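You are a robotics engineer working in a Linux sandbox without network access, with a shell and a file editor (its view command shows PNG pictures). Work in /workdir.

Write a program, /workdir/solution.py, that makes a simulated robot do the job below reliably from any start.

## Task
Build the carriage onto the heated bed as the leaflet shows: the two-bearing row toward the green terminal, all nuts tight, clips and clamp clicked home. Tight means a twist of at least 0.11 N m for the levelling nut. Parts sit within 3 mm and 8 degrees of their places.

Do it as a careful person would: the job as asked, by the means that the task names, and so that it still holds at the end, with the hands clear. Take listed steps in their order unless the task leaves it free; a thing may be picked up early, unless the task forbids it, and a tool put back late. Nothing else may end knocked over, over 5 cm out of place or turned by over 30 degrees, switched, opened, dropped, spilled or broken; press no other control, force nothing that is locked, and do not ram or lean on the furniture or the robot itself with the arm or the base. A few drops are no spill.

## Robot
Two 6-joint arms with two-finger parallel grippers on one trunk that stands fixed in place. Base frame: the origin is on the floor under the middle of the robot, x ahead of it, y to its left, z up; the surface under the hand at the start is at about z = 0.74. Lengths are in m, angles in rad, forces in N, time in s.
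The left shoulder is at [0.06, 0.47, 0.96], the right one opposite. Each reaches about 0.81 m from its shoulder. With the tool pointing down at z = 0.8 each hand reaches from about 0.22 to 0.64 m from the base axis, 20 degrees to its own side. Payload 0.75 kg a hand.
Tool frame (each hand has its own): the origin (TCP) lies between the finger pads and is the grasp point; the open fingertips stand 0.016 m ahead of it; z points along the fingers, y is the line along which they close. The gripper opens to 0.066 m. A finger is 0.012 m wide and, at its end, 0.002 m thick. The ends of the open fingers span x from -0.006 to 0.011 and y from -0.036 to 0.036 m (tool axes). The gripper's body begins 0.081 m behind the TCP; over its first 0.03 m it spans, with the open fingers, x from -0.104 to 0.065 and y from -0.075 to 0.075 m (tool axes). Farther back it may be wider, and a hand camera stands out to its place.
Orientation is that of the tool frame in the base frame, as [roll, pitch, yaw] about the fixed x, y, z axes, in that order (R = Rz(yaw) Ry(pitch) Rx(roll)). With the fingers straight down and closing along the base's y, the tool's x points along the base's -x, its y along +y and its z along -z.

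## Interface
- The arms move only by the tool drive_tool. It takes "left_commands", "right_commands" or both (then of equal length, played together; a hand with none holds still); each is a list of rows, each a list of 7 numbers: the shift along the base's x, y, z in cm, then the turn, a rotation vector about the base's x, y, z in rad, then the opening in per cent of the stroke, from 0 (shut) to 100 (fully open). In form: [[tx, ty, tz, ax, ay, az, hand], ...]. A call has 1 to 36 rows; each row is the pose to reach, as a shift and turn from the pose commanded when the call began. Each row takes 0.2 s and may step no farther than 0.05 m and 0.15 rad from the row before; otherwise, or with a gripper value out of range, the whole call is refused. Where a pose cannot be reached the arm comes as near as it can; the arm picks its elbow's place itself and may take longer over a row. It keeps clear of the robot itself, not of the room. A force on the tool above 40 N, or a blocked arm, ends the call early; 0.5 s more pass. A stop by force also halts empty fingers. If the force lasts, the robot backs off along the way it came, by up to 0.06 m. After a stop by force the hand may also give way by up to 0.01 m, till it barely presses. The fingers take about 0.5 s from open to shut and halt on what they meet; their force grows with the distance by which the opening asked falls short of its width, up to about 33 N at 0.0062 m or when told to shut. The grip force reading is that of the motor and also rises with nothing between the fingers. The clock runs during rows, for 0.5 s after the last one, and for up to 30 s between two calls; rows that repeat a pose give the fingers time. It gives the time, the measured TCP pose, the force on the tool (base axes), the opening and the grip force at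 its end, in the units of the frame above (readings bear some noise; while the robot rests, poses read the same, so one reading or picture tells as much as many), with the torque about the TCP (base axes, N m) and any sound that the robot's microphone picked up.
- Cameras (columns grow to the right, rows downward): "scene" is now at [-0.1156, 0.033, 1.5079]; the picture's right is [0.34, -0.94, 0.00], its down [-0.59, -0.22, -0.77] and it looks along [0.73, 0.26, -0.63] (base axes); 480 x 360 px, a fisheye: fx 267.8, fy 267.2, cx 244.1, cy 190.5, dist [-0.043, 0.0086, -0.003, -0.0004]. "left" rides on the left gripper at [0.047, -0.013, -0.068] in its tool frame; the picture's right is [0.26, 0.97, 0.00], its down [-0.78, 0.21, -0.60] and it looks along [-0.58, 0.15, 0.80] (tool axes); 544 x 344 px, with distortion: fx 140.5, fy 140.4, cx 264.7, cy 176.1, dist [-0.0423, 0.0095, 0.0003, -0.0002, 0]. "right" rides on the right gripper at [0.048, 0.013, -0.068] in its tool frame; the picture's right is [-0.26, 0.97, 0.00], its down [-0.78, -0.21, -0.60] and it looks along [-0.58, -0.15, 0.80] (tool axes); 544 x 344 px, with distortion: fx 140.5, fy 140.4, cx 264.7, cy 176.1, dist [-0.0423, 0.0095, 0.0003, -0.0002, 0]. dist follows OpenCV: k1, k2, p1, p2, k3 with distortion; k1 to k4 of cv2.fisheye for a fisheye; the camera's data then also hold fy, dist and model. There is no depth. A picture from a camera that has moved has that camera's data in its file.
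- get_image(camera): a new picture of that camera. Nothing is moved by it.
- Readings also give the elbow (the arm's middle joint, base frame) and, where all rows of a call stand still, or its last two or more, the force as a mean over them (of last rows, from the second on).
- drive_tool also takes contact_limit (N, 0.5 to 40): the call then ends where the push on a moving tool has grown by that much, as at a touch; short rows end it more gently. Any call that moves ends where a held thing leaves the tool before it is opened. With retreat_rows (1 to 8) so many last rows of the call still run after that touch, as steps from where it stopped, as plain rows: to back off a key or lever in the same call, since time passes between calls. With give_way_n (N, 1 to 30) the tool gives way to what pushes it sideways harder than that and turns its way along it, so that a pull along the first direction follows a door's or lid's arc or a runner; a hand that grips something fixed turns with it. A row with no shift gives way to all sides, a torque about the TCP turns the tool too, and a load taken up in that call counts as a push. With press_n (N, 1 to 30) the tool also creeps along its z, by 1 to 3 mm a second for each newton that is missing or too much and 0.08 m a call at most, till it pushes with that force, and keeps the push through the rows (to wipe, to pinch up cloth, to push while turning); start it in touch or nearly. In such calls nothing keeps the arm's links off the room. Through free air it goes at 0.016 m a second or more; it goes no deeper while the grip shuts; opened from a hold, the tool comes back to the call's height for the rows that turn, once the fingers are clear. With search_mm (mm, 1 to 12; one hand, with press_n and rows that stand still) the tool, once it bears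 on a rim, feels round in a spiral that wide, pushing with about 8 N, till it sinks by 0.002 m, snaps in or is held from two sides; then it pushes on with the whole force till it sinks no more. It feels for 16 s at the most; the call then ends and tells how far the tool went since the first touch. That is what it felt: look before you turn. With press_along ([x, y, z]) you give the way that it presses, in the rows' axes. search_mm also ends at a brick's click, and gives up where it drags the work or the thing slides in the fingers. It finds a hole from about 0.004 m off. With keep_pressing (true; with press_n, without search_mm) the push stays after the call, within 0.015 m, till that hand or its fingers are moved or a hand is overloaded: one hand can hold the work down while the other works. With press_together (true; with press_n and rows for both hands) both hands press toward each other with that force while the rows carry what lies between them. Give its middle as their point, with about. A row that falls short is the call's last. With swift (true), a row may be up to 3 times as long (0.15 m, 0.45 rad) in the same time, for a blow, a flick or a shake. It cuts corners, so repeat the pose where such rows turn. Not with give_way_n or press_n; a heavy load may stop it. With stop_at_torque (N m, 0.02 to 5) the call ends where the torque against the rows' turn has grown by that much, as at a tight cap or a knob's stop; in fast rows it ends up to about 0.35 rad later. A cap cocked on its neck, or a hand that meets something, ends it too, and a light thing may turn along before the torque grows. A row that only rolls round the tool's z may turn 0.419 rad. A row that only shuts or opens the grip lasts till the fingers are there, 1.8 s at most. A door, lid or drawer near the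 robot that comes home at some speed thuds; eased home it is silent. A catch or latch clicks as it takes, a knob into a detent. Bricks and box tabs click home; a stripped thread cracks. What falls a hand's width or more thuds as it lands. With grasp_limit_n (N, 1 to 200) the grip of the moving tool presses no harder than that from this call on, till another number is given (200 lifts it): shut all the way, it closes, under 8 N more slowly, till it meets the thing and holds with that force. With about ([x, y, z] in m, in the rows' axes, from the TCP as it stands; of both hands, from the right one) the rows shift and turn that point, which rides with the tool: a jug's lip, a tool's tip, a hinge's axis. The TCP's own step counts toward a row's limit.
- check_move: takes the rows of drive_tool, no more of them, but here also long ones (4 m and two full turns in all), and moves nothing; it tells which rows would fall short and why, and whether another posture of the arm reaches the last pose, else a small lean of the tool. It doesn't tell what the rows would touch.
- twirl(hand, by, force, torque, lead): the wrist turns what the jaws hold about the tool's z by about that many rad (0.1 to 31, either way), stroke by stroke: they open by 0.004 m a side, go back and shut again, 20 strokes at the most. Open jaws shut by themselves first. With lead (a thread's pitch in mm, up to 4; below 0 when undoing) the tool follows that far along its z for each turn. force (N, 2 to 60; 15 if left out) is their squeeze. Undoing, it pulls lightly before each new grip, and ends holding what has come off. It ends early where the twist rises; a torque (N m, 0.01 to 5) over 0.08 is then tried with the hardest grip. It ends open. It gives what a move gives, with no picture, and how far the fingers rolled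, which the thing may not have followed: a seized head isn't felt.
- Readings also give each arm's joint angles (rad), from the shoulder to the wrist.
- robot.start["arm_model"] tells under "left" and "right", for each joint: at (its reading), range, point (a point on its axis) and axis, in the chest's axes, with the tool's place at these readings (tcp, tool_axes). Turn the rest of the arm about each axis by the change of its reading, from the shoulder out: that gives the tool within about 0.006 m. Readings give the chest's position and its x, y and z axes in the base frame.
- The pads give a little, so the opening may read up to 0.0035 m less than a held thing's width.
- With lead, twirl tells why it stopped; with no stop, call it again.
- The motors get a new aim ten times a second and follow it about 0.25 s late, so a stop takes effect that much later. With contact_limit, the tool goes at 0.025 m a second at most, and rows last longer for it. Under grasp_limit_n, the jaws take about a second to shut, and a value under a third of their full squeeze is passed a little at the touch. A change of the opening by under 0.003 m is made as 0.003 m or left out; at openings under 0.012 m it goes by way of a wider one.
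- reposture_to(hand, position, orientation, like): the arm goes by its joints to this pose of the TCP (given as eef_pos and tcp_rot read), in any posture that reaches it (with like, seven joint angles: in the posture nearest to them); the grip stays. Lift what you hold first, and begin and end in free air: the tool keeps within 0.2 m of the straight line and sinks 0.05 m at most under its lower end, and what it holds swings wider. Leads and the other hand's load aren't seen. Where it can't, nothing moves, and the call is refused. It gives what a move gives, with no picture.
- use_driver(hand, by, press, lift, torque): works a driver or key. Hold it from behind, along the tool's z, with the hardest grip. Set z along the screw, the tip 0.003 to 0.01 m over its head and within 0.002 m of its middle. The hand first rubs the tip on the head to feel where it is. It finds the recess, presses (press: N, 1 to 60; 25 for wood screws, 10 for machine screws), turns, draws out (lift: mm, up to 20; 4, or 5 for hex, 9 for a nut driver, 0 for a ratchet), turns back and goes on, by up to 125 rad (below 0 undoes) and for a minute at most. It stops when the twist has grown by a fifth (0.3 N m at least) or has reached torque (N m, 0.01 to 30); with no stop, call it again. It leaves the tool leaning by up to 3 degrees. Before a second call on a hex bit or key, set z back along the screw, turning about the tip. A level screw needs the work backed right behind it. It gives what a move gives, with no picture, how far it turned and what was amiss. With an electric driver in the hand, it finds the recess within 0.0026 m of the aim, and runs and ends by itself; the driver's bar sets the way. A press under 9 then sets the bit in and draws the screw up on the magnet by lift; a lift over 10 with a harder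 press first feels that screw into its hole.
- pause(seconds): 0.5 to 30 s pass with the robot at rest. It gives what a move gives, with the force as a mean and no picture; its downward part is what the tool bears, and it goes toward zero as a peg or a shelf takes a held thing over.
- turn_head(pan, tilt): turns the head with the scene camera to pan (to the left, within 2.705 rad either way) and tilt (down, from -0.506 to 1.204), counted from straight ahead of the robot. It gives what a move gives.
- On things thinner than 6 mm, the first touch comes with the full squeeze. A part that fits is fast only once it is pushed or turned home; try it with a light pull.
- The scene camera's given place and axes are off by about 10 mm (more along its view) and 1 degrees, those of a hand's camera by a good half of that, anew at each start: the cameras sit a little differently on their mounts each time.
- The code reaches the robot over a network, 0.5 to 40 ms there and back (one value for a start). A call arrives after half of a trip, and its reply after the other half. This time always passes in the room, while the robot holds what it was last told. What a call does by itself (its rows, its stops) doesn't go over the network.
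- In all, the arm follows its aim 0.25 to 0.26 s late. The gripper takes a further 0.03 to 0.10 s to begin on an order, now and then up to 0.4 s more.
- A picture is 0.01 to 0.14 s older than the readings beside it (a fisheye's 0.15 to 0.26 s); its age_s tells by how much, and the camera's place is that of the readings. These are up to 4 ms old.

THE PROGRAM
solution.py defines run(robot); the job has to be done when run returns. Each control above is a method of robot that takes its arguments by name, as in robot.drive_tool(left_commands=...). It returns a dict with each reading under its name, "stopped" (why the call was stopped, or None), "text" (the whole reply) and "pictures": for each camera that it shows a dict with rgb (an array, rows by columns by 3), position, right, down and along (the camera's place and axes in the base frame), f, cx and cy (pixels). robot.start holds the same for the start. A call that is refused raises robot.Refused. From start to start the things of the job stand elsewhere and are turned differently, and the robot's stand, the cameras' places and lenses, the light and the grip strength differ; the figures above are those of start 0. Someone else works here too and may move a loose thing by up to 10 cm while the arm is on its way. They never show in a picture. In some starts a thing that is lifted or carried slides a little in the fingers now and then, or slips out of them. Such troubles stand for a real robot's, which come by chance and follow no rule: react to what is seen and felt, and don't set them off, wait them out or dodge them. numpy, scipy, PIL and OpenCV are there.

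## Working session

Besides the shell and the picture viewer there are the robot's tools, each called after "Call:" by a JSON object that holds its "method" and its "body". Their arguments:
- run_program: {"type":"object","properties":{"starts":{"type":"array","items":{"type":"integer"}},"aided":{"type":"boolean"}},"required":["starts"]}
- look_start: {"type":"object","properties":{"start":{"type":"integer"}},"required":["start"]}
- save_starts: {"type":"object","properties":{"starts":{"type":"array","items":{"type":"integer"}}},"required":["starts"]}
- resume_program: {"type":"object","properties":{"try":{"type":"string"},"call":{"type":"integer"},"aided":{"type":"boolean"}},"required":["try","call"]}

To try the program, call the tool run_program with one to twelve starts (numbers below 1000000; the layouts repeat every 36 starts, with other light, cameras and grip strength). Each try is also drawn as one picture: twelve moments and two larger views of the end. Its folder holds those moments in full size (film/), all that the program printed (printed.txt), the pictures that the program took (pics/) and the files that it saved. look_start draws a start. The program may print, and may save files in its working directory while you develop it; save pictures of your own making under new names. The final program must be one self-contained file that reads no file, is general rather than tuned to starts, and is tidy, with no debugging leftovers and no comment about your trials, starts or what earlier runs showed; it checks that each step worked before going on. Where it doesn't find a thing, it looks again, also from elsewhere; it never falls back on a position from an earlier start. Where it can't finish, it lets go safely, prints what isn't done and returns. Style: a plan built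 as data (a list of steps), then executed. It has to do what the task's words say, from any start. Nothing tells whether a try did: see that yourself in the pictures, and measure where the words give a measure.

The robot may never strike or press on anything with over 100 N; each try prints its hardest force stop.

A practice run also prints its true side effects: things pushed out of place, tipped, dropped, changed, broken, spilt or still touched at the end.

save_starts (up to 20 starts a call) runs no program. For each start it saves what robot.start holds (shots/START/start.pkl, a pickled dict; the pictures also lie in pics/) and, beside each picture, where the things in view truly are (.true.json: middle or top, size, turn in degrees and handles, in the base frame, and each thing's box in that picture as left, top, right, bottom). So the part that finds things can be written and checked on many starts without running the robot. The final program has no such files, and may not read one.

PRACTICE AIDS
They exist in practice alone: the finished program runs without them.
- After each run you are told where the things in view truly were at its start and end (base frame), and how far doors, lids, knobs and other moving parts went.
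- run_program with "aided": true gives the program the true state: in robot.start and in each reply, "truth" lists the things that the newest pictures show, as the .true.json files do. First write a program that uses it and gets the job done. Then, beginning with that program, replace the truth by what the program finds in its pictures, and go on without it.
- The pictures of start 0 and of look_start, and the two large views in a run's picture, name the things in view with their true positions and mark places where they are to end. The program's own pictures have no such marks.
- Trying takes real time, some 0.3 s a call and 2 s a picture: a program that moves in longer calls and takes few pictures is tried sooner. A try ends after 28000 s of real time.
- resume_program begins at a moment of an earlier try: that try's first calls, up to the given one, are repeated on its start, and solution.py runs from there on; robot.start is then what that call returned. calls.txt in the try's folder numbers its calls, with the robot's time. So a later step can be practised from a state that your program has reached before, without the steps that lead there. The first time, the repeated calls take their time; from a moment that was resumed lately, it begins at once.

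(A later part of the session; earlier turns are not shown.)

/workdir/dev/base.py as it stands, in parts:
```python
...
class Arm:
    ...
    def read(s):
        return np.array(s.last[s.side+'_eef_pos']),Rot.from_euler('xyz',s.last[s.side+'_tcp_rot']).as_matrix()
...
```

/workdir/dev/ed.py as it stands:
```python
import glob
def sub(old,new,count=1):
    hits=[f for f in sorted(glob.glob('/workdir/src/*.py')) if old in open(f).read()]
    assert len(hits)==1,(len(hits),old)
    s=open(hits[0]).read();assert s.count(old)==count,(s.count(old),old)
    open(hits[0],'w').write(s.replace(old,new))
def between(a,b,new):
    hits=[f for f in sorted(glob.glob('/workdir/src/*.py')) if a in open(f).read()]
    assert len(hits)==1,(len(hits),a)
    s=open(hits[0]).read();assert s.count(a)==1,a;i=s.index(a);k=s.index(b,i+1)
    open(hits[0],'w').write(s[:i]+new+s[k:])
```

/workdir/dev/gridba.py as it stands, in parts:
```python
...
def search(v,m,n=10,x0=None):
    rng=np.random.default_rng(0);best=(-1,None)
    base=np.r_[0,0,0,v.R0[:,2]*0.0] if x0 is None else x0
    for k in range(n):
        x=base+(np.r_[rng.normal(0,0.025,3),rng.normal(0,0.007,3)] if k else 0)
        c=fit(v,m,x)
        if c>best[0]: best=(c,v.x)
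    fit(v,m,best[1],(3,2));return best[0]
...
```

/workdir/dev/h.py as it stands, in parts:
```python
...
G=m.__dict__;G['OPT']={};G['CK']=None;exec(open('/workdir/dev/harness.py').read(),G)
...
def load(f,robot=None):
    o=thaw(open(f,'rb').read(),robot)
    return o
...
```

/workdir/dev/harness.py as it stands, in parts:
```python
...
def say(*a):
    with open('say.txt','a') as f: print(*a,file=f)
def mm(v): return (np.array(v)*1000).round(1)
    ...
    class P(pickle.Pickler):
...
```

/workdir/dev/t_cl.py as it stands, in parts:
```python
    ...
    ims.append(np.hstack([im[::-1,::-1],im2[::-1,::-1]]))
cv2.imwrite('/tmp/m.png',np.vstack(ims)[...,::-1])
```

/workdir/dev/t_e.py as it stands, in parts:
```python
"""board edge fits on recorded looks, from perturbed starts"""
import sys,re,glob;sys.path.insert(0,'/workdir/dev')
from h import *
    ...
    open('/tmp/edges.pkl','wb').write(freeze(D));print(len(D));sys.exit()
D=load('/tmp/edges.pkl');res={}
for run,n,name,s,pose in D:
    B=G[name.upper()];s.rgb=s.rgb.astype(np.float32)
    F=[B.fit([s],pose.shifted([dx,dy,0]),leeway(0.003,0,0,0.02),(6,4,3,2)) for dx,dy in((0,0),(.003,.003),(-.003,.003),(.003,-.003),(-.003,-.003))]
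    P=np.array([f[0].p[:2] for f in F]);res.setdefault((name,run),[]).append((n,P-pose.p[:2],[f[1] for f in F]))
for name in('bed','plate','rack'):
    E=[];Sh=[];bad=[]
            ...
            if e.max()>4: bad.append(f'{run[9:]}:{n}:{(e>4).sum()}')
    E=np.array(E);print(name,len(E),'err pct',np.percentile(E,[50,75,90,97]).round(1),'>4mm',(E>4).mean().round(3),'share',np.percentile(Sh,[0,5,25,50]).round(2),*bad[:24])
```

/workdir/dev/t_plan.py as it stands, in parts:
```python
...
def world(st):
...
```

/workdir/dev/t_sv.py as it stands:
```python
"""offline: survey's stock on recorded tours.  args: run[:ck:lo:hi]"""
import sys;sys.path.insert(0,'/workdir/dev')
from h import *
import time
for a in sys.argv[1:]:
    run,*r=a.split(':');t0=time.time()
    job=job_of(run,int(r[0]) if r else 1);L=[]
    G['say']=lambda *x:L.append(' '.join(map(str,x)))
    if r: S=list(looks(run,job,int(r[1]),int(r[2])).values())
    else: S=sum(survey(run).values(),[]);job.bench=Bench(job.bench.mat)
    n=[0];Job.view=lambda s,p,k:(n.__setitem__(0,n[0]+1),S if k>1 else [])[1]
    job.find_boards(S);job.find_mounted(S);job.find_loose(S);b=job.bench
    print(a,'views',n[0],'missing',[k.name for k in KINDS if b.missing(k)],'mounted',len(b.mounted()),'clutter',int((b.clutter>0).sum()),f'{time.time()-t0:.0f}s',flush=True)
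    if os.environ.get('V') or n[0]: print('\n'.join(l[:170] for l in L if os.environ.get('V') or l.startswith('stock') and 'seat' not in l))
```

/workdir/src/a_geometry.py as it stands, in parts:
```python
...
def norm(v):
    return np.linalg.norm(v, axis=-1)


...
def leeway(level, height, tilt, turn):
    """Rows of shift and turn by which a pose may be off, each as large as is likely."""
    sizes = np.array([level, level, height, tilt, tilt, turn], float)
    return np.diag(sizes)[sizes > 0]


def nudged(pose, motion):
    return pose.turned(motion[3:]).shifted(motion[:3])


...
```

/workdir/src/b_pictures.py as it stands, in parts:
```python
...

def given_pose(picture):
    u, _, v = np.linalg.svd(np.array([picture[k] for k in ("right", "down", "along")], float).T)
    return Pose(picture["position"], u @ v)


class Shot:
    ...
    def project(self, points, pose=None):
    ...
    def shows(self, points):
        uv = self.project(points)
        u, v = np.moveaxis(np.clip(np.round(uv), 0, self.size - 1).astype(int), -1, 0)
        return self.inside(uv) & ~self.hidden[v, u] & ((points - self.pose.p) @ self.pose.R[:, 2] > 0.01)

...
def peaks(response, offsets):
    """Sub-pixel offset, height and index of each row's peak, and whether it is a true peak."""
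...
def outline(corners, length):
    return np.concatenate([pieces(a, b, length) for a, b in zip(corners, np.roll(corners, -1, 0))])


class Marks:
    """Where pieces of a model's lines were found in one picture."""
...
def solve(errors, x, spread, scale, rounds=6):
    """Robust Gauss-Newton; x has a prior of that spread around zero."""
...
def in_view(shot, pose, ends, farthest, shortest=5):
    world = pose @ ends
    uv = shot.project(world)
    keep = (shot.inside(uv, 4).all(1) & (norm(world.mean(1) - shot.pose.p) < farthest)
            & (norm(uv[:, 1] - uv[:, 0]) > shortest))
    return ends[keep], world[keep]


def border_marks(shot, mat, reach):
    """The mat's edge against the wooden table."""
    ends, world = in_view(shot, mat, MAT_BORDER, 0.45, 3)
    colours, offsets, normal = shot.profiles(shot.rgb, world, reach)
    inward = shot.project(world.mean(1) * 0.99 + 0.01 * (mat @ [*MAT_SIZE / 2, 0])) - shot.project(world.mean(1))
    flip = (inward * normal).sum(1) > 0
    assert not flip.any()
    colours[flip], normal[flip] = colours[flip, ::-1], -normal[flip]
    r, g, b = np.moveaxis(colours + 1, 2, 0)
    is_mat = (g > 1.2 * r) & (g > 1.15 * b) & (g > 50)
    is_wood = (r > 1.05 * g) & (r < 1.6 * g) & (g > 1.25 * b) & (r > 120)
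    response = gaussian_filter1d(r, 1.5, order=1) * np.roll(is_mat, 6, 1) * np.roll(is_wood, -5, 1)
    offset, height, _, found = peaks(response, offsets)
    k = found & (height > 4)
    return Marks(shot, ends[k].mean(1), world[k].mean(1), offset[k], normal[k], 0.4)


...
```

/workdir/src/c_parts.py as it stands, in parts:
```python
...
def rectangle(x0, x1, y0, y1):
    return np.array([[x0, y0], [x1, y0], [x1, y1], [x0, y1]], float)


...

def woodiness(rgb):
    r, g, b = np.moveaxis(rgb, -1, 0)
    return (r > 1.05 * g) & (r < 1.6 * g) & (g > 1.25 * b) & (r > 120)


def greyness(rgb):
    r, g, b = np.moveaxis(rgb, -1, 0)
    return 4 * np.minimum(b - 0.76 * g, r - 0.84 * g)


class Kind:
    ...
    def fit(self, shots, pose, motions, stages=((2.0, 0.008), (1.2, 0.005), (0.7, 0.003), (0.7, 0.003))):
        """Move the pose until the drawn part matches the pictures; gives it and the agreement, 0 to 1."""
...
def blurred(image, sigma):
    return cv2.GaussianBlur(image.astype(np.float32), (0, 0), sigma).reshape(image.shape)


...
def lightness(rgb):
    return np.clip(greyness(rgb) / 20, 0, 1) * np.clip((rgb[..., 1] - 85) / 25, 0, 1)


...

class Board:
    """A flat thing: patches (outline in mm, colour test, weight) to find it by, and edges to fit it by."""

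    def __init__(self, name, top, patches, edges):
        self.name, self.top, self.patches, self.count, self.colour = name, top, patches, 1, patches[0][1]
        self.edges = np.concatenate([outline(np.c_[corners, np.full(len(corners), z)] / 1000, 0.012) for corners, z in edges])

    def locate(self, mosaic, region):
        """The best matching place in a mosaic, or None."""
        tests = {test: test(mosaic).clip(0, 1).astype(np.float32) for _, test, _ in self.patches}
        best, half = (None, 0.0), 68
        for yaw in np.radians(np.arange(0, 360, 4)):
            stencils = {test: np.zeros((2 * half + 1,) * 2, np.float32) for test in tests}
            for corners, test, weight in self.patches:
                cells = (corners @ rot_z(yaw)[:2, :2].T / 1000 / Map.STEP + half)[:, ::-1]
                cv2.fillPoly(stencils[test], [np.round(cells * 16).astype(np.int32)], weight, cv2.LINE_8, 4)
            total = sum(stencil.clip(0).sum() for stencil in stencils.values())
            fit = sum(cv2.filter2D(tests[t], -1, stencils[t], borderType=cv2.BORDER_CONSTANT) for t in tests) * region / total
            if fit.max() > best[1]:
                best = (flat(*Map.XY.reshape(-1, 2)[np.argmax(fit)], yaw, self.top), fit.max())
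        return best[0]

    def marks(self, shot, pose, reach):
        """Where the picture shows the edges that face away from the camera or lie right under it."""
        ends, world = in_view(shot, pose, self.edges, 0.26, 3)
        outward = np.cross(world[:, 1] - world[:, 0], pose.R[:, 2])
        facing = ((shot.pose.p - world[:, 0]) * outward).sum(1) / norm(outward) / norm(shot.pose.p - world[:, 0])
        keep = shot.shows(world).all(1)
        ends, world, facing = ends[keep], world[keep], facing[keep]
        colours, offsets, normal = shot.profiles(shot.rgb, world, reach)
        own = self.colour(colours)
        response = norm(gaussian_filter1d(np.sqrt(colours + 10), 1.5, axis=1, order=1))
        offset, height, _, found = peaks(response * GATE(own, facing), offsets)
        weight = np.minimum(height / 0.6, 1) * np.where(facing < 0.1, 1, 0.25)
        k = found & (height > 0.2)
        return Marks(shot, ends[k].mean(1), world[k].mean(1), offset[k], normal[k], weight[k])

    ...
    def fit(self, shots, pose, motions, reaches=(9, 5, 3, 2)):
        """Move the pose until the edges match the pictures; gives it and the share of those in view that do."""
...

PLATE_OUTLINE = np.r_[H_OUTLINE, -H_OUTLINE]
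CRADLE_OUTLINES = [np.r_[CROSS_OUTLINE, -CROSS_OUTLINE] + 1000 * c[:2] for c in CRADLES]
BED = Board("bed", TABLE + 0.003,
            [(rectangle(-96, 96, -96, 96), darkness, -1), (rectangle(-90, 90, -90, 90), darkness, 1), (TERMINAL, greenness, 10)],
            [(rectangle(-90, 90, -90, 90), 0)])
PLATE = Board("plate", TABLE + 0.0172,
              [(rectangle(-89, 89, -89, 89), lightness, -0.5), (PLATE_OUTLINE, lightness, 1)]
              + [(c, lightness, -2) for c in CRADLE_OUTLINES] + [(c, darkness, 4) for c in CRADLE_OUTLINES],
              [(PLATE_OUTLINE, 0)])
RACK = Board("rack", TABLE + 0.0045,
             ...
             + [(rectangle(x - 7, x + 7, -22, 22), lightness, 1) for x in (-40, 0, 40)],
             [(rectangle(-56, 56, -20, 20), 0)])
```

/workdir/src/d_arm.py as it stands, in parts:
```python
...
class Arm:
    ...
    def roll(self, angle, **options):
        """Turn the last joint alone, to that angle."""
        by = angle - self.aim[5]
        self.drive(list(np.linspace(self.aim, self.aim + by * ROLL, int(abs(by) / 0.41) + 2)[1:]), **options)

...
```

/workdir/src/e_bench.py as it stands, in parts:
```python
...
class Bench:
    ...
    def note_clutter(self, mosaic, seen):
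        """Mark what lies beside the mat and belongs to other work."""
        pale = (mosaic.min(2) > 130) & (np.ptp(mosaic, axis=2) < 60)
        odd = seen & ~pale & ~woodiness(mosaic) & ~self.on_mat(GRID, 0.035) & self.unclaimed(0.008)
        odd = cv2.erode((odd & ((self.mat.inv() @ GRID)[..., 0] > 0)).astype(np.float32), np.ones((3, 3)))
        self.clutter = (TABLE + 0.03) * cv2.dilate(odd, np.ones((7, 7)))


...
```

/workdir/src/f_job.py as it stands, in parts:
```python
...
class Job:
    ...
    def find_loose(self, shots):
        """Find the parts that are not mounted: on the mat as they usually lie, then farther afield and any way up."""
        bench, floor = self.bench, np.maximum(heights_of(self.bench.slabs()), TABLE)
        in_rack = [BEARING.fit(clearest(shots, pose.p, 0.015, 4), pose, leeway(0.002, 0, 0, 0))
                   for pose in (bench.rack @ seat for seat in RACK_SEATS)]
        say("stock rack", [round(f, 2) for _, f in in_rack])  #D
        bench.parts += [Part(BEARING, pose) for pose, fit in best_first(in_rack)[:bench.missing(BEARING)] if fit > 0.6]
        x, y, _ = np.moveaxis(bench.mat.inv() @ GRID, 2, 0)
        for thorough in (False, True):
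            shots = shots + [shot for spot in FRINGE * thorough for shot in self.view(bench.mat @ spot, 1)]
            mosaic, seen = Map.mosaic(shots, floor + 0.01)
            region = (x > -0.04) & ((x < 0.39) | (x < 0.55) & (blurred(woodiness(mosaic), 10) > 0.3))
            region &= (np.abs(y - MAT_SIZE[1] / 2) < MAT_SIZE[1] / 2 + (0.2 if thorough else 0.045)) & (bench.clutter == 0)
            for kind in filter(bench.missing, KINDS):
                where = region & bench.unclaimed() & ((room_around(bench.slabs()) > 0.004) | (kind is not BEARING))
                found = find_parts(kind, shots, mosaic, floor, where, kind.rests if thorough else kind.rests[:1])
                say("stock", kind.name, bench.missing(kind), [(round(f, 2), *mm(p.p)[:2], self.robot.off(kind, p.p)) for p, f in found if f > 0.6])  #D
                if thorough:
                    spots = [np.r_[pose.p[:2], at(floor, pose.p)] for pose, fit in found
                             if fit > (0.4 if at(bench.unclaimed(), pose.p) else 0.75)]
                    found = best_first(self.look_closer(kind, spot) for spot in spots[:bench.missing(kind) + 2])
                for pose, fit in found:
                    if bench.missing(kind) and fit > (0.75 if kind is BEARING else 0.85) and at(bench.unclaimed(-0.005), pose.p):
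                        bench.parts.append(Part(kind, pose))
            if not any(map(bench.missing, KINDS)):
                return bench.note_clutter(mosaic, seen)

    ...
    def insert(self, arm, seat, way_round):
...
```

```bash
cd /workdir; cat > /tmp/e.py <<'E'
import sys;sys.path.insert(0,'/workdir/dev')
from ed import *
sub('''        own = self.colour(colours)
''','')
sub('GATE(own, facing)','GATE(self, colours, facing)')
E
python3 /tmp/e.py; cat > /tmp/t.py <<'E'
import sys;sys.path.insert(0,'/workdir/dev')
from h import *
src=open('/workdir/dev/t_e.py').read();src=src[src.index("D=load('/tmp"):]
def ground(c):
    r,g,b=np.moveaxis(c+1,-1,0);return (g>1.15*r)&(g>1.12*b)|woodiness(c)
def ground2(c):
    r,g,b=np.moveaxis(c+1,-1,0);return (g>1.15*r)&(g>1.12*b)|(g>1.35*b)&(r>80)
def g1(B,c,f,gr=ground,k=5):
    s=~gr(c) if B is not PLATE else lightness(c)>0.1
    return np.roll(s,k,1)&(~np.roll(s,-k,1)|(f[:,None]>0.1)&(B is not BED))
def g2(B,c,f):
    s=~ground2(c) if B is not PLATE else lightness(c)>0.1
    return np.roll(s,5,1)&~np.roll(s,-5,1)
for name,g in [('g1',g1),('g1 ground2',lambda B,c,f:g1(B,c,f,ground2)),('g2',g2)]:
  for R in('(6,4,3,2)','(14,8,4,2)'):
    G['GATE']=g;print(name,R);exec(src.replace("*bad[:24]","*bad[:8]").replace('(6,4,3,2)',R))
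E
python3 /tmp/t.py
```

```text
g1 (6,4,3,2)
bed 60 err pct [0.6 0.8 1.8 7.8] >4mm 0.083 share [0.   0.66 0.73 0.8 ] 10:157:1 10:189:1 10:228:1 10:263:2 12:200:2 12:318:2 17:152:1 19:203:2
plate 53 err pct [0.6 1.2 6.2 8.5] >4mm 0.155 share [0.   0.41 0.59 0.76] 2:599:2 2:799:1 10:312:2 10:366:2 10:532:2 10:629:2 12:374:2 12:505:1
rack 36 err pct [0.7 1.3 3.3 4.2] >4mm 0.083 share [0.   0.   0.72 0.8 ] 2:594:1 16:541:4 19:587:4 19:722:1 21:747:4 30:814:1
rack (14,8,4,2)
bed 60 err pct [0.6 0.8 1.2 2. ] >4mm 0.0 share [0.5  0.68 0.73 0.8 ]
plate 53 err pct [0.5 0.9 1.7 4.4] >4mm 0.034 share [0.39 0.44 0.6  0.76] 2:599:2 21:492:2 21:772:1 30:702:1 30:953:3
rack 36 err pct [0.5 1.2 1.5 1.7] >4mm 0.0 share [0.54 0.58 0.72 0.8 ]
g1 ground2 (6,4,3,2)
bed 60 err pct [0.6 0.8 1.8 7.8] >4mm 0.083 share [0.   0.67 0.75 0.8 ] 10:157:1 10:189:1 10:228:1 10:263:2 12:200:2 12:318:2 17:152:1 19:203:2
plate 53 err pct [0.6 1.2 6.2 8.5] >4mm 0.155 share [0.   0.41 0.59 0.76] 2:599:2 2:799:1 10:312:2 10:366:2 10:532:2 10:629:2 12:374:2 12:505:1
rack 36 err pct [0.6 1.3 1.8 4.2] >4mm 0.072 share [0.   0.44 0.72 0.82] 2:594:2 16:541:1 19:587:4 19:722:1 21:747:4 30:814:1
rack (14,8,4,2)
bed 60 err pct [0.6 0.8 1.3 2. ] >4mm 0.0 share [0.53 0.68 0.75 0.8 ]
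plate 53 err pct [0.5 0.9 1.7 4.4] >4mm 0.034 share [0.39 0.44 0.6  0.76] 2:599:2 21:492:2 21:772:1 30:702:1 30:953:3
rack 36 err pct [0.5 1.2 1.5 1.7] >4mm 0.0 share [0.58 0.58 0.72 0.82]
g2 (6,4,3,2)
bed 60 err pct [0.6 0.8 1.8 7.8] >4mm 0.083 share [0.   0.67 0.75 0.8 ] 10:157:1 10:189:1 10:228:1 10:263:2 12:200:2 12:318:2 17:152:1 19:203:2
plate 53 err pct [0.6 1.3 6.2 8.3] >4mm 0.155 share [0.   0.41 0.59 0.76] 2:599:2 2:799:1 10:312:2 10:366:2 10:532:2 10:629:2 12:374:2 12:505:1
rack 36 err pct [0.6 1.3 1.8 4.2] >4mm 0.072 share [0.   0.44 0.72 0.82] 2:594:2 16:541:1 19:587:4 19:722:1 21:747:4 30:814:1
rack (14,8,4,2)
bed 60 err pct [0.6 0.8 1.3 2. ] >4mm 0.0 share [0.53 0.68 0.75 0.8 ]
plate 53 err pct [0.5 0.9 1.6 4.4] >4mm 0.034 share [0.39 0.44 0.6  0.76] 2:599:2 21:492:2 21:772:1 30:702:1 30:953:3
rack 36 err pct [0.5 1.2 1.5 1.7] >4mm 0.0 share [0.58 0.58 0.72 0.82]
```

```bash
cd /workdir; cat > /tmp/t.py <<'E'
import sys;sys.path.insert(0,'/workdir/dev')
from h import *
src=open('/workdir/dev/t_e.py').read();src=src[src.index("D=load('/tmp"):].replace("for run,n,name,s,pose in D:","for run,n,name,s,pose in [d for d in D if d[2]=='plate']:").replace("in('bed','plate','rack')","in('plate',)")
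def ga(B,c,f): return np.roll(lightness(c)>0.1,5,1)
def gb(B,c,f): return np.roll(lightness(c)>0.1,5,1)&(np.roll(c[...,2],4,1)>1.15*np.roll(c[...,2],-4,1))
def gc(B,c,f): return np.roll(lightness(c)>0.1,5,1)&~np.roll(lightness(c)>0.1,-5,1)
def gd(B,c,f): return np.roll(lightness(c)>0.1,4,1)&~np.roll(lightness(c)>0.6,-7,1)
for name,g in [('a',ga),('b',gb),('c',gc),('d',gd)]:
  for R in('(14,8,4,2)','(18,9,4,2)'):
    G['GATE']=g;print(name,R,end=' ');exec(src.replace('(6,4,3,2)',R))
G['GATE']=gb;ims=[]
for run,n,name,s,pose in D:
    if (run[9:],n) in(('2',599),('30',953),('21',492),('30',702)):
        s.rgb=s.rgb.astype(np.float32);P,f=PLATE.fit([s],pose,leeway(0.003,0,0,0.02),(14,8,4,2));print(run,n,f,mm(P.p-pose.p))
        im=s.rgb.clip(0,255).astype(np.uint8);im[s.hidden]//=2;im=cv2.resize(im,None,fx=1.6,fy=1.6)
        for p in s.project(P@PLATE.edges.mean(1)): cv2.circle(im,tuple(np.round((p+0.5)*1.6).astype(int)),2,(255,0,0),-1)
        for p in PLATE.last[0].uv: cv2.circle(im,tuple(np.round((p+0.5)*1.6).astype(int)),1,(0,255,255),-1)
        ims.append(im)
cv2.imwrite('/tmp/m.png',np.vstack([np.hstack(ims[:2]),np.hstack(ims[2:])])[...,::-1])
E
python3 /tmp/t.py
```

```text
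a (14,8,4,2) plate 53 err pct [0.6 0.9 1.1 2.2] >4mm 0.026 share [0.51 0.57 0.65 0.77] 2:599:2 21:772:1 30:702:1 30:953:3
plate (18,9,4,2) plate 53 err pct [0.6 0.8 1.1 2.2] >4mm 0.015 share [0.51 0.57 0.65 0.77] 2:599:1 2:799:1 30:953:2
b (14,8,4,2) plate 53 err pct [0.6 0.9 1.2 2.5] >4mm 0.03 share [0.49 0.56 0.65 0.77] 2:599:2 19:330:1 21:772:1 30:702:1 30:953:3
plate (18,9,4,2) plate 53 err pct [0.6 0.9 1.1 2.2] >4mm 0.015 share [0.49 0.56 0.65 0.77] 2:599:1 19:330:1 30:953:2
c (14,8,4,2) plate 53 err pct [0.5 0.9 1.6 4.4] >4mm 0.034 share [0.39 0.44 0.6  0.76] 2:599:2 21:492:2 21:772:1 30:702:1 30:953:3
plate (18,9,4,2) plate 53 err pct [0.5 0.8 1.3 2.3] >4mm 0.019 share [0.38 0.44 0.59 0.76] 2:599:1 21:492:2 30:953:2
d (14,8,4,2) plate 53 err pct [0.5 0.8 1.3 2.3] >4mm 0.026 share [0.41 0.48 0.6  0.77] 2:599:2 21:492:1 21:772:1 30:953:3
plate (18,9,4,2) plate 53 err pct [0.5 0.8 1.2 2.2] >4mm 0.011 share [0.4  0.48 0.6  0.77] 2:599:1 30:953:2
045_start2 599 0.7931034482758621 [ 2.  -0.7  0. ]
045_start21 492 0.6666666666666666 [1.5 0.8 0. ]
045_start30 702 0.8620689655172413 [ 3.5 -5.3  0. ]
045_start30 953 0.84 [-3.3 -5.5  0. ]
```

View /tmp/m.png

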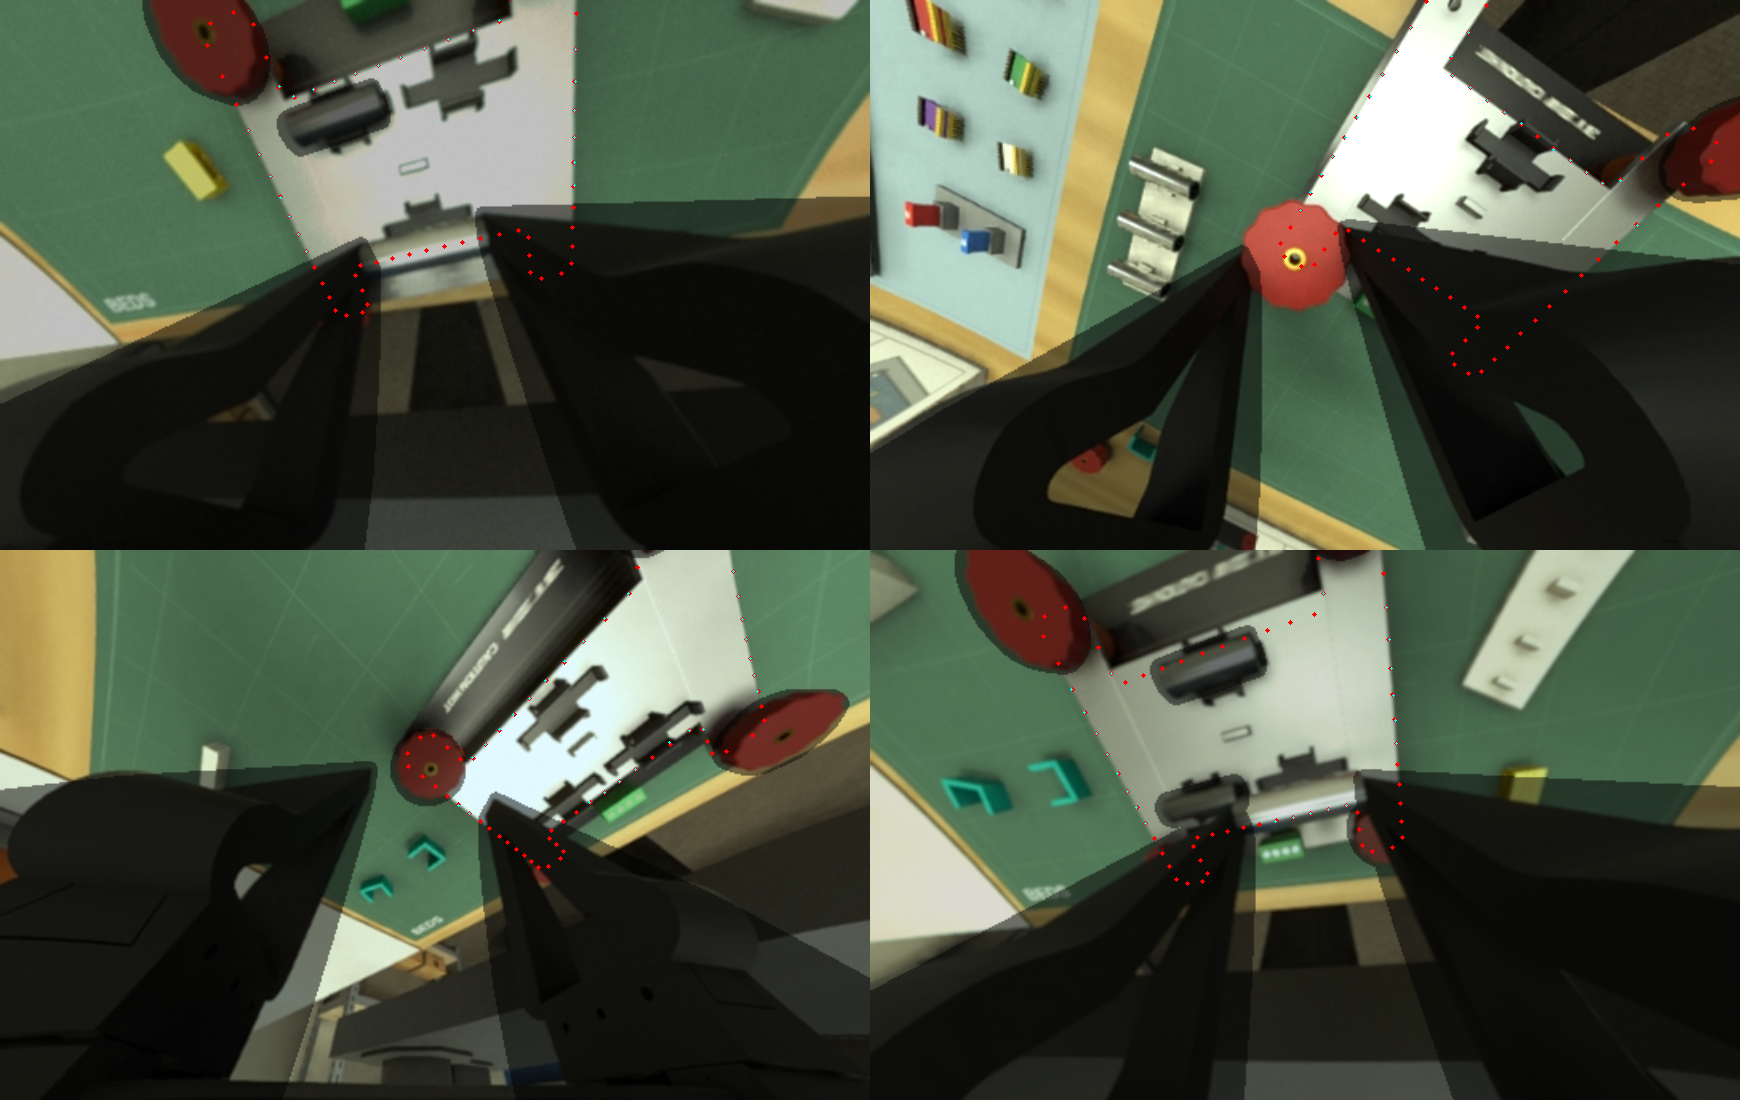

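```bash
cd /workdir; cat > /tmp/e.py <<'E'
import sys;sys.path.insert(0,'/workdir/dev')
from ed import *
between('''    inward = shot.project(world.mean(1) * 0.99''','''    r, g, b = np.moveaxis(colours + 1''','')
between('''    r, g, b = np.moveaxis(colours + 1''','''    offset, height, _, found = peaks(response, offsets)
    k = found & (height > 4)''','''    response = gaussian_filter1d(colours[..., 0], 1.5, order=1)
    response *= np.roll(is_mat(colours) & (colours[..., 1] > 50), 6, 1) * np.roll(is_wood(colours), -5, 1)
''')
between('def woodiness(rgb):','def greyness','')
sub('''def given_pose(picture):''','''def is_mat(rgb):
    r, g, b = np.moveaxis(rgb + 1, -1, 0)
    return (g > 1.18 * r) & (g > 1.14 * b)


def is_wood(rgb):
    r, g, b = np.moveaxis(rgb, -1, 0)
    return (r > 1.05 * g) & (r < 1.6 * g) & (g > 1.25 * b) & (r > 120)


def is_table(rgb):
    return is_mat(rgb) | is_wood(rgb)


def given_pose(picture):''')
sub('~woodiness(mosaic)','~is_wood(mosaic)');sub('blurred(woodiness(mosaic)','blurred(is_wood(mosaic)')
between('class Board:','    def locate(','''class Board:
    """A flat thing: patches (outline in mm, colour test, weight) to find it by, and an outline to fit it by."""

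    def __init__(self, name, top, patches, corners):
        self.name, self.top, self.patches, self.count = name, top, patches, 1
        self.edges = outline(np.c_[corners, np.zeros(len(corners))] / 1000, 0.012)

''')
between('''        offset, height, _, found = peaks(response * GATE''','PLATE_OUTLINE = np.r_','''        inner, outer = np.roll(colours, 5, 1), np.roll(colours, -5, 1)
        response *= lightness(inner) > 0.1 if self is PLATE else ~is_table(inner) & is_table(outer)
        offset, height, _, found = peaks(response, offsets)
        weight = np.minimum(height / 0.6, 1) * np.where(facing < 0.1, 1, 0.25)
        k = found & (height > 0.2)
        return Marks(shot, ends[k].mean(1), world[k].mean(1), offset[k], normal[k], weight[k]), ends[k]

    def shown(self, shots, pose):
        """How many pieces of its edges the pictures show, along its x and along its y."""
        views = [(shot, *in_view(shot, pose, self.edges, 0.26, 3)) for shot in shots]
        return sum(ways_of(ends[shot.shows(world).all(1)]) for shot, ends, world in views)

    def fit(self, shots, pose, motions, reaches=(16, 9, 4, 2)):
        """Move the pose until the edges match the pictures; gives it and the share of those in view that do."""
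        def errors(x):
            return np.concatenate([m.errors(nudged(pose, x @ motions)) for m in marks])

        x = np.zeros(len(motions))
        for reach in reaches:
            marks, ends = zip(*(self.marks(shot, nudged(pose, x @ motions), reach) for shot in shots))
            if sum(map(len, ends)) < 8:
                return pose, 0.0
            x = solve(errors, x, np.ones(len(x)), max(0.3, reach / 8), 4)
        found, matching = nudged(pose, x @ motions), np.concatenate(ends)[np.abs(errors(x)) < 0.6]
        self.last = marks  #D
        return found, (ways_of(matching) / np.maximum(self.shown(shots, found), 4)).min()


def ways_of(ends):
    """How many pieces of line run along x and how many along y."""
    return (ends[:, 0, :2] != ends[:, 1, :2]).sum(0)


''')
sub('''            [(rectangle(-90, 90, -90, 90), 0)])''','''            rectangle(-90, 90, -90, 90))''')
sub('''              [(PLATE_OUTLINE, 0)])''','''              PLATE_OUTLINE)''')
sub('''             [(rectangle(-56, 56, -20, 20), 0)])''','''             rectangle(-56, 56, -20, 20))''')
E
python3 /tmp/e.py; grep -n "woodiness" -r src dev/*.py | head; cat > /tmp/t.py <<'E'
import sys;sys.path.insert(0,'/workdir/dev')
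from h import *
src=open('/workdir/dev/t_e.py').read();src=src[src.index("D=load('/tmp"):]
exec(src.replace(',(6,4,3,2)',''))
for name in('bed','plate','rack'):
    ok=[];no=[]
    for (k,run),v in res.items():
        if k!=name: continue
        med=np.median([x[1] for x in v],(0,1)) if name!='rack' else 0
        for n,P,sh in v:
            for e,s in zip(norm(P-med),sh): (ok if e<0.003 else no).append(s)
    print(name,np.percentile(ok,[0,2,5,10,25,50]).round(2),np.round(no,2))
E
python3 /tmp/t.py; sed -i "s/,(6,4,3,2))/)/" dev/t_e.py;  V=1 python3 dev/t_sv.py 045_start{18,15,2,10,12,14,16,17,19,21,22,30} 2>&1 | grep  "^board" | tr '\n' ' ' | sed 's/board rack/\nrack/g; s/  */ /g'
```

```text
bed 60 err pct [0.6 0.8 1.2 2. ] >4mm 0.0 share [0.13 0.53 0.66 0.73]
plate 53 err pct [0.6 0.9 1.1 2.2] >4mm 0.023 share [0.43 0.48 0.55 0.67] 2:599:2 2:799:1 30:953:3
rack 36 err pct [0.5 1.2 1.5 1.7] >4mm 0.0 share [0.47 0.5  0.59 0.69]
bed [0.07 0.5  0.53 0.58 0.67 0.73] []
plate [0.36 0.43 0.46 0.48 0.55 0.67] [0.5  0.5  0.   0.62 0.62 0.62]
rack [0.41 0.47 0.5  0.53 0.6  0.71] [0.5 0.5 0.5]

rack [0.72] 0.72 [ 386.7 -186.4 744.5] board plate [0.83] 0.83 [499.2 250.5 757.2] board bed [0.87] 0.87 [522.3 36.4 743. ] 
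rack [0.74] 0.74 [ 395.3 -210.5 744.5] board plate [0.94] 0.94 [522. 229.6 757.2] board bed [0.8] 0.8 [515.7 -12.9 743. ] 
rack [0.64] 0.64 [ 461. -219.7 744.5] board plate [0.9] 0.9 [559.8 254.5 757.2] board bed [0.82] 0.82 [536. 29.1 743. ] 
rack [0.72] 0.72 [ 417. -230.4 744.5] board plate [0.84] 0.84 [573.7 191.5 757.2] board bed [0.78] 0.78 [551.7 -50. 743. ] 
rack [0.65] 0.65 [ 329.7 -177.8 744.5] board plate [0.88] 0.88 [442.2 205.4 757.2] board bed [0.88] 0.88 [511.1 3.2 743. ] 
rack [0.72] 0.72 [ 366.3 -215. 744.5] board plate [0.86] 0.86 [555.2 191.7 757.2] board bed [0.89] 0.89 [560.4 -20.2 743. ] 
rack [0.71] 0.71 [ 401.8 -242.6 744.5] board plate [0.87] 0.87 [495.1 253. 757.2] board bed [0.81] 0.81 [537.5 14.4 743. ] 
rack [0.75] 0.75 [ 380.3 -175.3 744.5] board plate [0.92] 0.92 [571. 132.6 757.2] board bed [0.9] 0.9 [572.8 -61.7 743. ] 
rack [0.71] 0.71 [ 357.2 -138.1 744.5] board plate [0.94] 0.94 [512. 278.4 757.2] board bed [0.77] 0.77 [486. 64.9 743. ] 
rack [0.78] 0.78 [ 477.2 -298. 744.5] board plate [0.84] 0.84 [552.4 120.3 757.2] board bed [0.85] 0.85 [502.1 -89.2 743. ] 
rack [0.75] 0.75 [ 380.9 -236.8 744.5] board plate [0.82] 0.82 [511.3 198.6 757.2] board bed [0.81] 0.81 [529.4 -32.9 743. ] 
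rack [0.71] 0.71 [ 421.7 -190. 744.5] board plate [0.82] 0.82 [516.7 198.3 757.2] board bed [0.72] 0.72 [524.8 -20. 743. ] 
```

```bash
cd /workdir; dev/lg 045_start21 150 224 120 | tail -42; echo; dev/lg 045_start22 268 321 120 | cut -c1-110
```

```text
 [151] down l miss [-0.4 0.9 -1.8] 0.3 F [-9.6 9.8 2.6] w 0.0203
 [154] hauled r miss [2.3 -3.1 3.6] 0.9 F [6.6 5.6 -6.2] w 0.0032
 [154] hauled l miss [-3.2 -1.8 -2.] 0.7 F [3.5 -2.7 -2.7] w 0.0032
 [155] hauled r miss [4.6 -0.9 3.7] 0.6 F [7.2 6.5 -7.] w 0.0032
 [155] hauled l miss [-1.6 0.6 -2.1] 0.2 F [-3.6 8.7 2.3] w 0.0032
== 2 put on spacer 1 call 165 t 314 real 467
[167] take spacer right [390.9 29.8 749.] 0.09 leans -0.2 -0.2
 [171] hover 0.97 [0.5 0.6 0.] T[-1 -1 0]
 [172] down r miss [1.1 0.7 0.5] 0.1 F [1.5 2.1 1.5] w 0.0302
 [179] base bed 1.2 [19. 28.] 0.94 [0.5 0.2 0.] 0.16 T[-2 -2 17]
 [180] hold spacer 0.96 [0.7 0.4 -0.1] w 0.0139 T[-2 -1 0]t1
 [183] tap [0. 0.] h 34.5 xy [0.8 -0.7] F 5.4 G[1 1 35] t0 y77
 [184] tap [-0.8 0.8] h 36.2 xy [-0. 0.6] F 7.4 G[0 2 37] t0 y77
 [185] tap [-1.3 -0.5] h 35.4 xy [-1.5 -0.6] F 5.6 G[-1 1 36] t0 y77
 [186] tap [0.8 1.] h 36.4 xy [0.9 1.] F 9.2 G[2 2 37] t0 y77
 [187] tap [-0.7 -1.] h 35.2 xy [-0.4 -0.9] F 7.5 G[1 1 36] t0 y77
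 [188] tap [-1.5 1.3] h 36.1 xy [-1. 1.2] F 8.7 G[0 3 37] t0 y77
 [189] tap [1.7 0.1] h 36.1 xy [2.9 0.2] F 10.0 G[4 2 37] t0 y77
 [190] tap [-0.1 -1.9] h 35.7 xy [0.3 -2.] F 5.6 G[2 -1 36] t0 y77
 [195] base bed 1.2 [17. 29.] 0.85 [-0.9 -1.2 0.] -0.38 T[-2 -1 17]
 [196] hold spacer 0.96 [0.1 -0. 0.] w 0.0135 T[-2 -1 0]t1
 [199] tap [-0.4 2.1] h 36.2 xy [0.2 1.8] F 7.4 G[0 1 37] t0 y94
 [200] tap [1.1 0.1] h 35.1 xy [1. -0.3] F 5.0 G[0 -1 36] t0 y94
 [201] tap [-2.4 0.6] h 35.3 xy [-1.6 0.] F 5.6 G[-3 0 36] t0 y93
 [202] tap [-1.6 -1.8] h 34.5 xy [-0.7 -1.7] F 4.6 G[-1 -2 35] t0 y93
 [203] tap [1.5 -1.] h 36.4 xy [2.2 -1.4] F 7.2 G[5 1 37] t0 y94
 [204] tap [1.5 1.4] h 36.4 xy [1.4 1.] F 6.7 G[4 4 37] t0 y93
 [205] tap [-2.5 1.4] h 36.1 xy [-2.9 0.9] F 7.8 G[0 4 37] t0 y93
 [206] tap [-1.6 2.6] h 36.2 xy [-1.3 1.8] F 7.7 G[2 5 37] t0 y93
 [211] base bed 1.2 [18. 29.] 0.83 [-1.3 -1.1 0.] -0.84 T[-2 -1 17]
 [212] hold spacer 0.96 [0.2 -0. -0.3] w 0.0133 T[-2 0 1]t1
 [215] tap [-2.4 -1.4] h 36.2 xy [-3.1 -3.] F 8.3 G[-3 -2 37] t1 y92
 [216] tap [-2.3 -1.3] h 34.5 xy [-0.9 -0.9] F 3.9 G[-1 0 35] t0 y92
 [217] tap [0.8 2.7] h 36.0 xy [1.7 2.2] F 7.5 G[2 4 37] t0 y92
 [218] tap [-2.8 -0.9] h 34.5 xy [-1.6 -1.6] F 3.3 G[-1 0 35] t0 y92
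 [219] tap [0.7 -2.1] h 36.0 xy [1.4 -2.5] F 6.5 G[3 -1 37] t0 y92
 [220] tap [-0.9 3.1] h 35.9 xy [-1.3 3.3] F 6.5 G[0 5 37] t0 y92
 [221] tap [-3.2 -0.5] h 35.0 xy [-2.6 -0.9] F 3.9 G[-1 1 36] t0 y92
 [222] tap [1.6 0.3] h 36.0 xy [2.1 -0.1] F 7.2 G[4 3 37] t0 y92
TROUBLE [222] put on spacer 1: a spacer did not go onto its seat

 [270] tap [0. 0.] h 4.9 xy [-0.6 -0.4] F 0.4 G[0 -1 4] t1 y-48
 [271] low h 0.3 F 0.0 G[0 0 0] t0 y-48
 [274] seated nut 0.99 [-0.4 -0.7 0.] G[0 0 0] t0 y-48
== 9 put on nut 3 call 274 t 445 real 681
[274] take nut right [516.8 -322.1 748.5] 0.09 leans -0.2 -0.2
 [277] hover 0.99 [0.1 -0.3 0.] T[0 2 -1]
 [278] down r miss [-0.5 -0.4 0.1] 0.2 F [0. -0.4 1.9] w 0.0537
 [282] base plate 0 [9. 18.] 0.81 [-1.2 1.2 0.] 0.12 T[-1 0 7]
 [283] hold nut 0.99 [0.5 0.2 0.3] w 0.0387 T[-2 1 -1]t1
 [286] tap [0. 0.] h 9.5 xy [1.5 0.] F 7.3 G[0 3 9] t1 y39
 [287] tap [-1.1 -0.] h 9.7 xy [1.1 1.2] F 5.2 G[0 4 9] t1 y39
 [288] tap [-1.6 -0.4] h 8.9 xy [0. 0.1] F 6.4 G[-1 3 9] t1 y39
 [289] tap [-2.1 -1.2] h 8.4 xy [-0.4 -0.8] F 5.7 G[-1 2 8] t1 y49
 [290] tap [-2.6 0.4] h 9.6 xy [-1.5 2.1] F 5.7 G[-2 5 9] t1 y49
 [291] tap [-2.6 -0.2] h 9.6 xy [-1.5 0.3] F 6.3 G[-2 3 9] t1 y49
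 [292] tap [-0.5 -2.2] h 8.8 xy [1.3 0.] F 7.4 G[0 3 9] t1 y49
 [293] tap [-0.6 -2.4] h 7.6 xy [0.1 -1.4] F 6.9 G[-1 1 7] t1 y50
 [295] base plate 0 [9. 18.] 0.79 [-0.9 -0.1 0.] -0.46 T[-1 0 7]
 [296] hold nut 0.99 [0.2 -0.1 0.2] w 0.0378 T[-2 1 -1]t1
 [299] tap [-1.3 0.7] h 9.9 xy [0.4 1.7] F 5.6 G[-1 4 9] t1 y49
 [300] tap [-3. -2.1] h 8.8 xy [-0.9 -1.8] F 5.4 G[-3 0 8] t1 y49
 [301] tap [0.2 -2.4] h 8.7 xy [1. -1.5] F 6.0 G[-1 0 8] t1 y49
 [302] tap [-3.4 -1.6] h 9.8 xy [-2.4 -0.9] F 5.7 G[-4 2 9] t1 y49
 [303] tap [-2.1 0.4] h 9.8 xy [-1.9 -0.2] F 9.3 G[-4 2 9] t1 y49
 [304] tap [-2.1 0.5] h 10.0 xy [-1. 2.] F 6.0 G[-2 4 9] t1 y49
 [305] tap [-1.7 0.] h 9.6 xy [-1.2 0.7] F 7.8 G[-3 3 9] t1 y49
 [306] tap [1.2 -1.6] h 10.0 xy [2.6 0.2] F 5.3 G[1 3 9] t1 y49
 [308] base plate 0 [9. 18.] 0.81 [-0.1 0.5 0.] -0.07 T[-1 -1 7]
 [309] hold nut 0.99 [0.1 0. 0.2] w 0.0378 T[-2 2 -1]t1
 [312] tap [0.8 -2.4] h 9.2 xy [1.9 -1.7] F 7.5 G[0 1 8] t1 y49
 [313] tap [0.8 1.2] h 10.1 xy [3.1 2.3] F 5.9 G[1 5 9] t1 y49
 [314] tap [-1.3 -3.6] h 8.3 xy [0.3 -2.5] F 3.5 G[-2 0 8] t1 y49
 [315] tap [-0.1 1.6] h 10.1 xy [1.9 2.9] F 6.2 G[0 6 9] t1 y49
 [316] tap [-1.3 1.9] h 9.9 xy [0.6 1.2] F 4.3 G[-1 4 9] t1 y49
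 [317] tap [-1.3 2.] h 10.2 xy [0.8 2.9] F 6.0 G[-1 6 9] t1 y49
 [318] tap [-4.2 0.] h 10.1 xy [-2.6 0.8] F 4.7 G[-5 4 9] t1 y49
 [319] tap [-3.4 -2.8] h 9.9 xy [-1.9 -1.2] F 4.8 G[-4 1 9] t1 y49
TROUBLE [319] put on nut 3: a nut did not go onto its seat
```

```bash
cd /workdir; cat > dev/taps.py <<'E'
import re,glob,numpy as np
def taps(pat='04[45]'):
    out=[]
    for f in sorted(glob.glob(f'/workdir/runs/{pat}_*/say.txt')):
        cur=None
        for l in open(f):
            if ' take ' in l: cur=dict(run=f.split('/')[3].replace('_start',':')+l.split()[0],kind=l.split()[2],lean=float(l.split()[-1]),t=[],ok=False,low=[],round=-1);out.append(cur)
            if not cur: continue
            if ' hold ' in l: cur['round']+=1
            m=re.search(r'tap \[(.*?)\] h (\S+) xy \[(.*?)\] F (\S+)',l)
            if m: cur['t'].append([*map(float,m[1].split()),*map(float,m[3].split()),float(m[2]),float(m[4]),cur['round']])
            if ' low ' in l or ' press ' in l: cur['low'].append(len(cur['t']))
            if ' seated ' in l: cur['ok']=True;cur=None
    for c in out: c['t']=np.array(c['t'])
    return [c for c in out if len(c['t'])]
if __name__=='__main__':
    import cv2
    D=taps();im=np.full((700,1500,3),255,np.uint8)
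    for i,(k,rim) in enumerate((('spacer',37),('nut',9.5),('bearing',6),('clip',9),('clamp',6),('plate',18))):
        ox,oy=(i%3)*500+30,(i//3)*350+100
        for r in range(8): cv2.line(im,(ox+r*60,oy-80),(ox+r*60,oy+220),(220,220,220))
        for h in range(-6,3): cv2.line(im,(ox,oy-h*35),(ox+440,oy-h*35),(220,220,220) if h else (0,0,0))
        cv2.putText(im,k,(ox,oy-82),0,0.6,(0,0,0));E=[];S=[]
        for c in D:
            if c['kind']!=k or not c['ok']: continue
            t=c['t'];S.append(t[-1,2:4]);E+=list(t[:,2:4]-t[:,:2]);col=tuple(int(v) for v in np.random.randint(0,200,3))
            for j,row in enumerate(t):
                r=np.linalg.norm(row[2:4]-t[-1,2:4]);cv2.circle(im,(int(ox+r*60+(j==len(t)-1)*np.random.uniform(-20,0)),int(oy-(row[4]-rim)*35)),4,col,-1 if j+1 not in c['low'] or j==len(t)-1 else 1)
        print(k,len(S),'success xy mean',np.mean(S,0).round(1),'sd',np.std(S,0).round(1),'aim err mean',np.mean(E,0).round(1),np.std(E,0).round(1))
    cv2.imwrite('/tmp/m.png',im)
E
python3 dev/taps.py
```

```text
spacer 75 success xy mean [-0.2  0.3] sd [0.6 0.7] aim err mean [ 0.2 -0.3] [0.8 0.9]
nut 70 success xy mean [-0.3 -0.4] sd [0.8 0.8] aim err mean [0.6 0.3] [0.9 1. ]
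bearing 46 success xy mean [-0.3  0.2] sd [1.8 0.9] aim err mean [0.6 0.8] [1.7 1. ]
clip 40 success xy mean [-0.3  0.1] sd [0.6 0.8] aim err mean [ 0.6 -0.1] [1.2 1.3]
clamp 13 success xy mean [0.  0.1] sd [0.5 0.5] aim err mean [ 0.3 -0.3] [0.5 0.7]
plate 18 success xy mean [0.  0.1] sd [0.5 0.7] aim err mean [ 0.  -0.2] [0.5 1. ]
```

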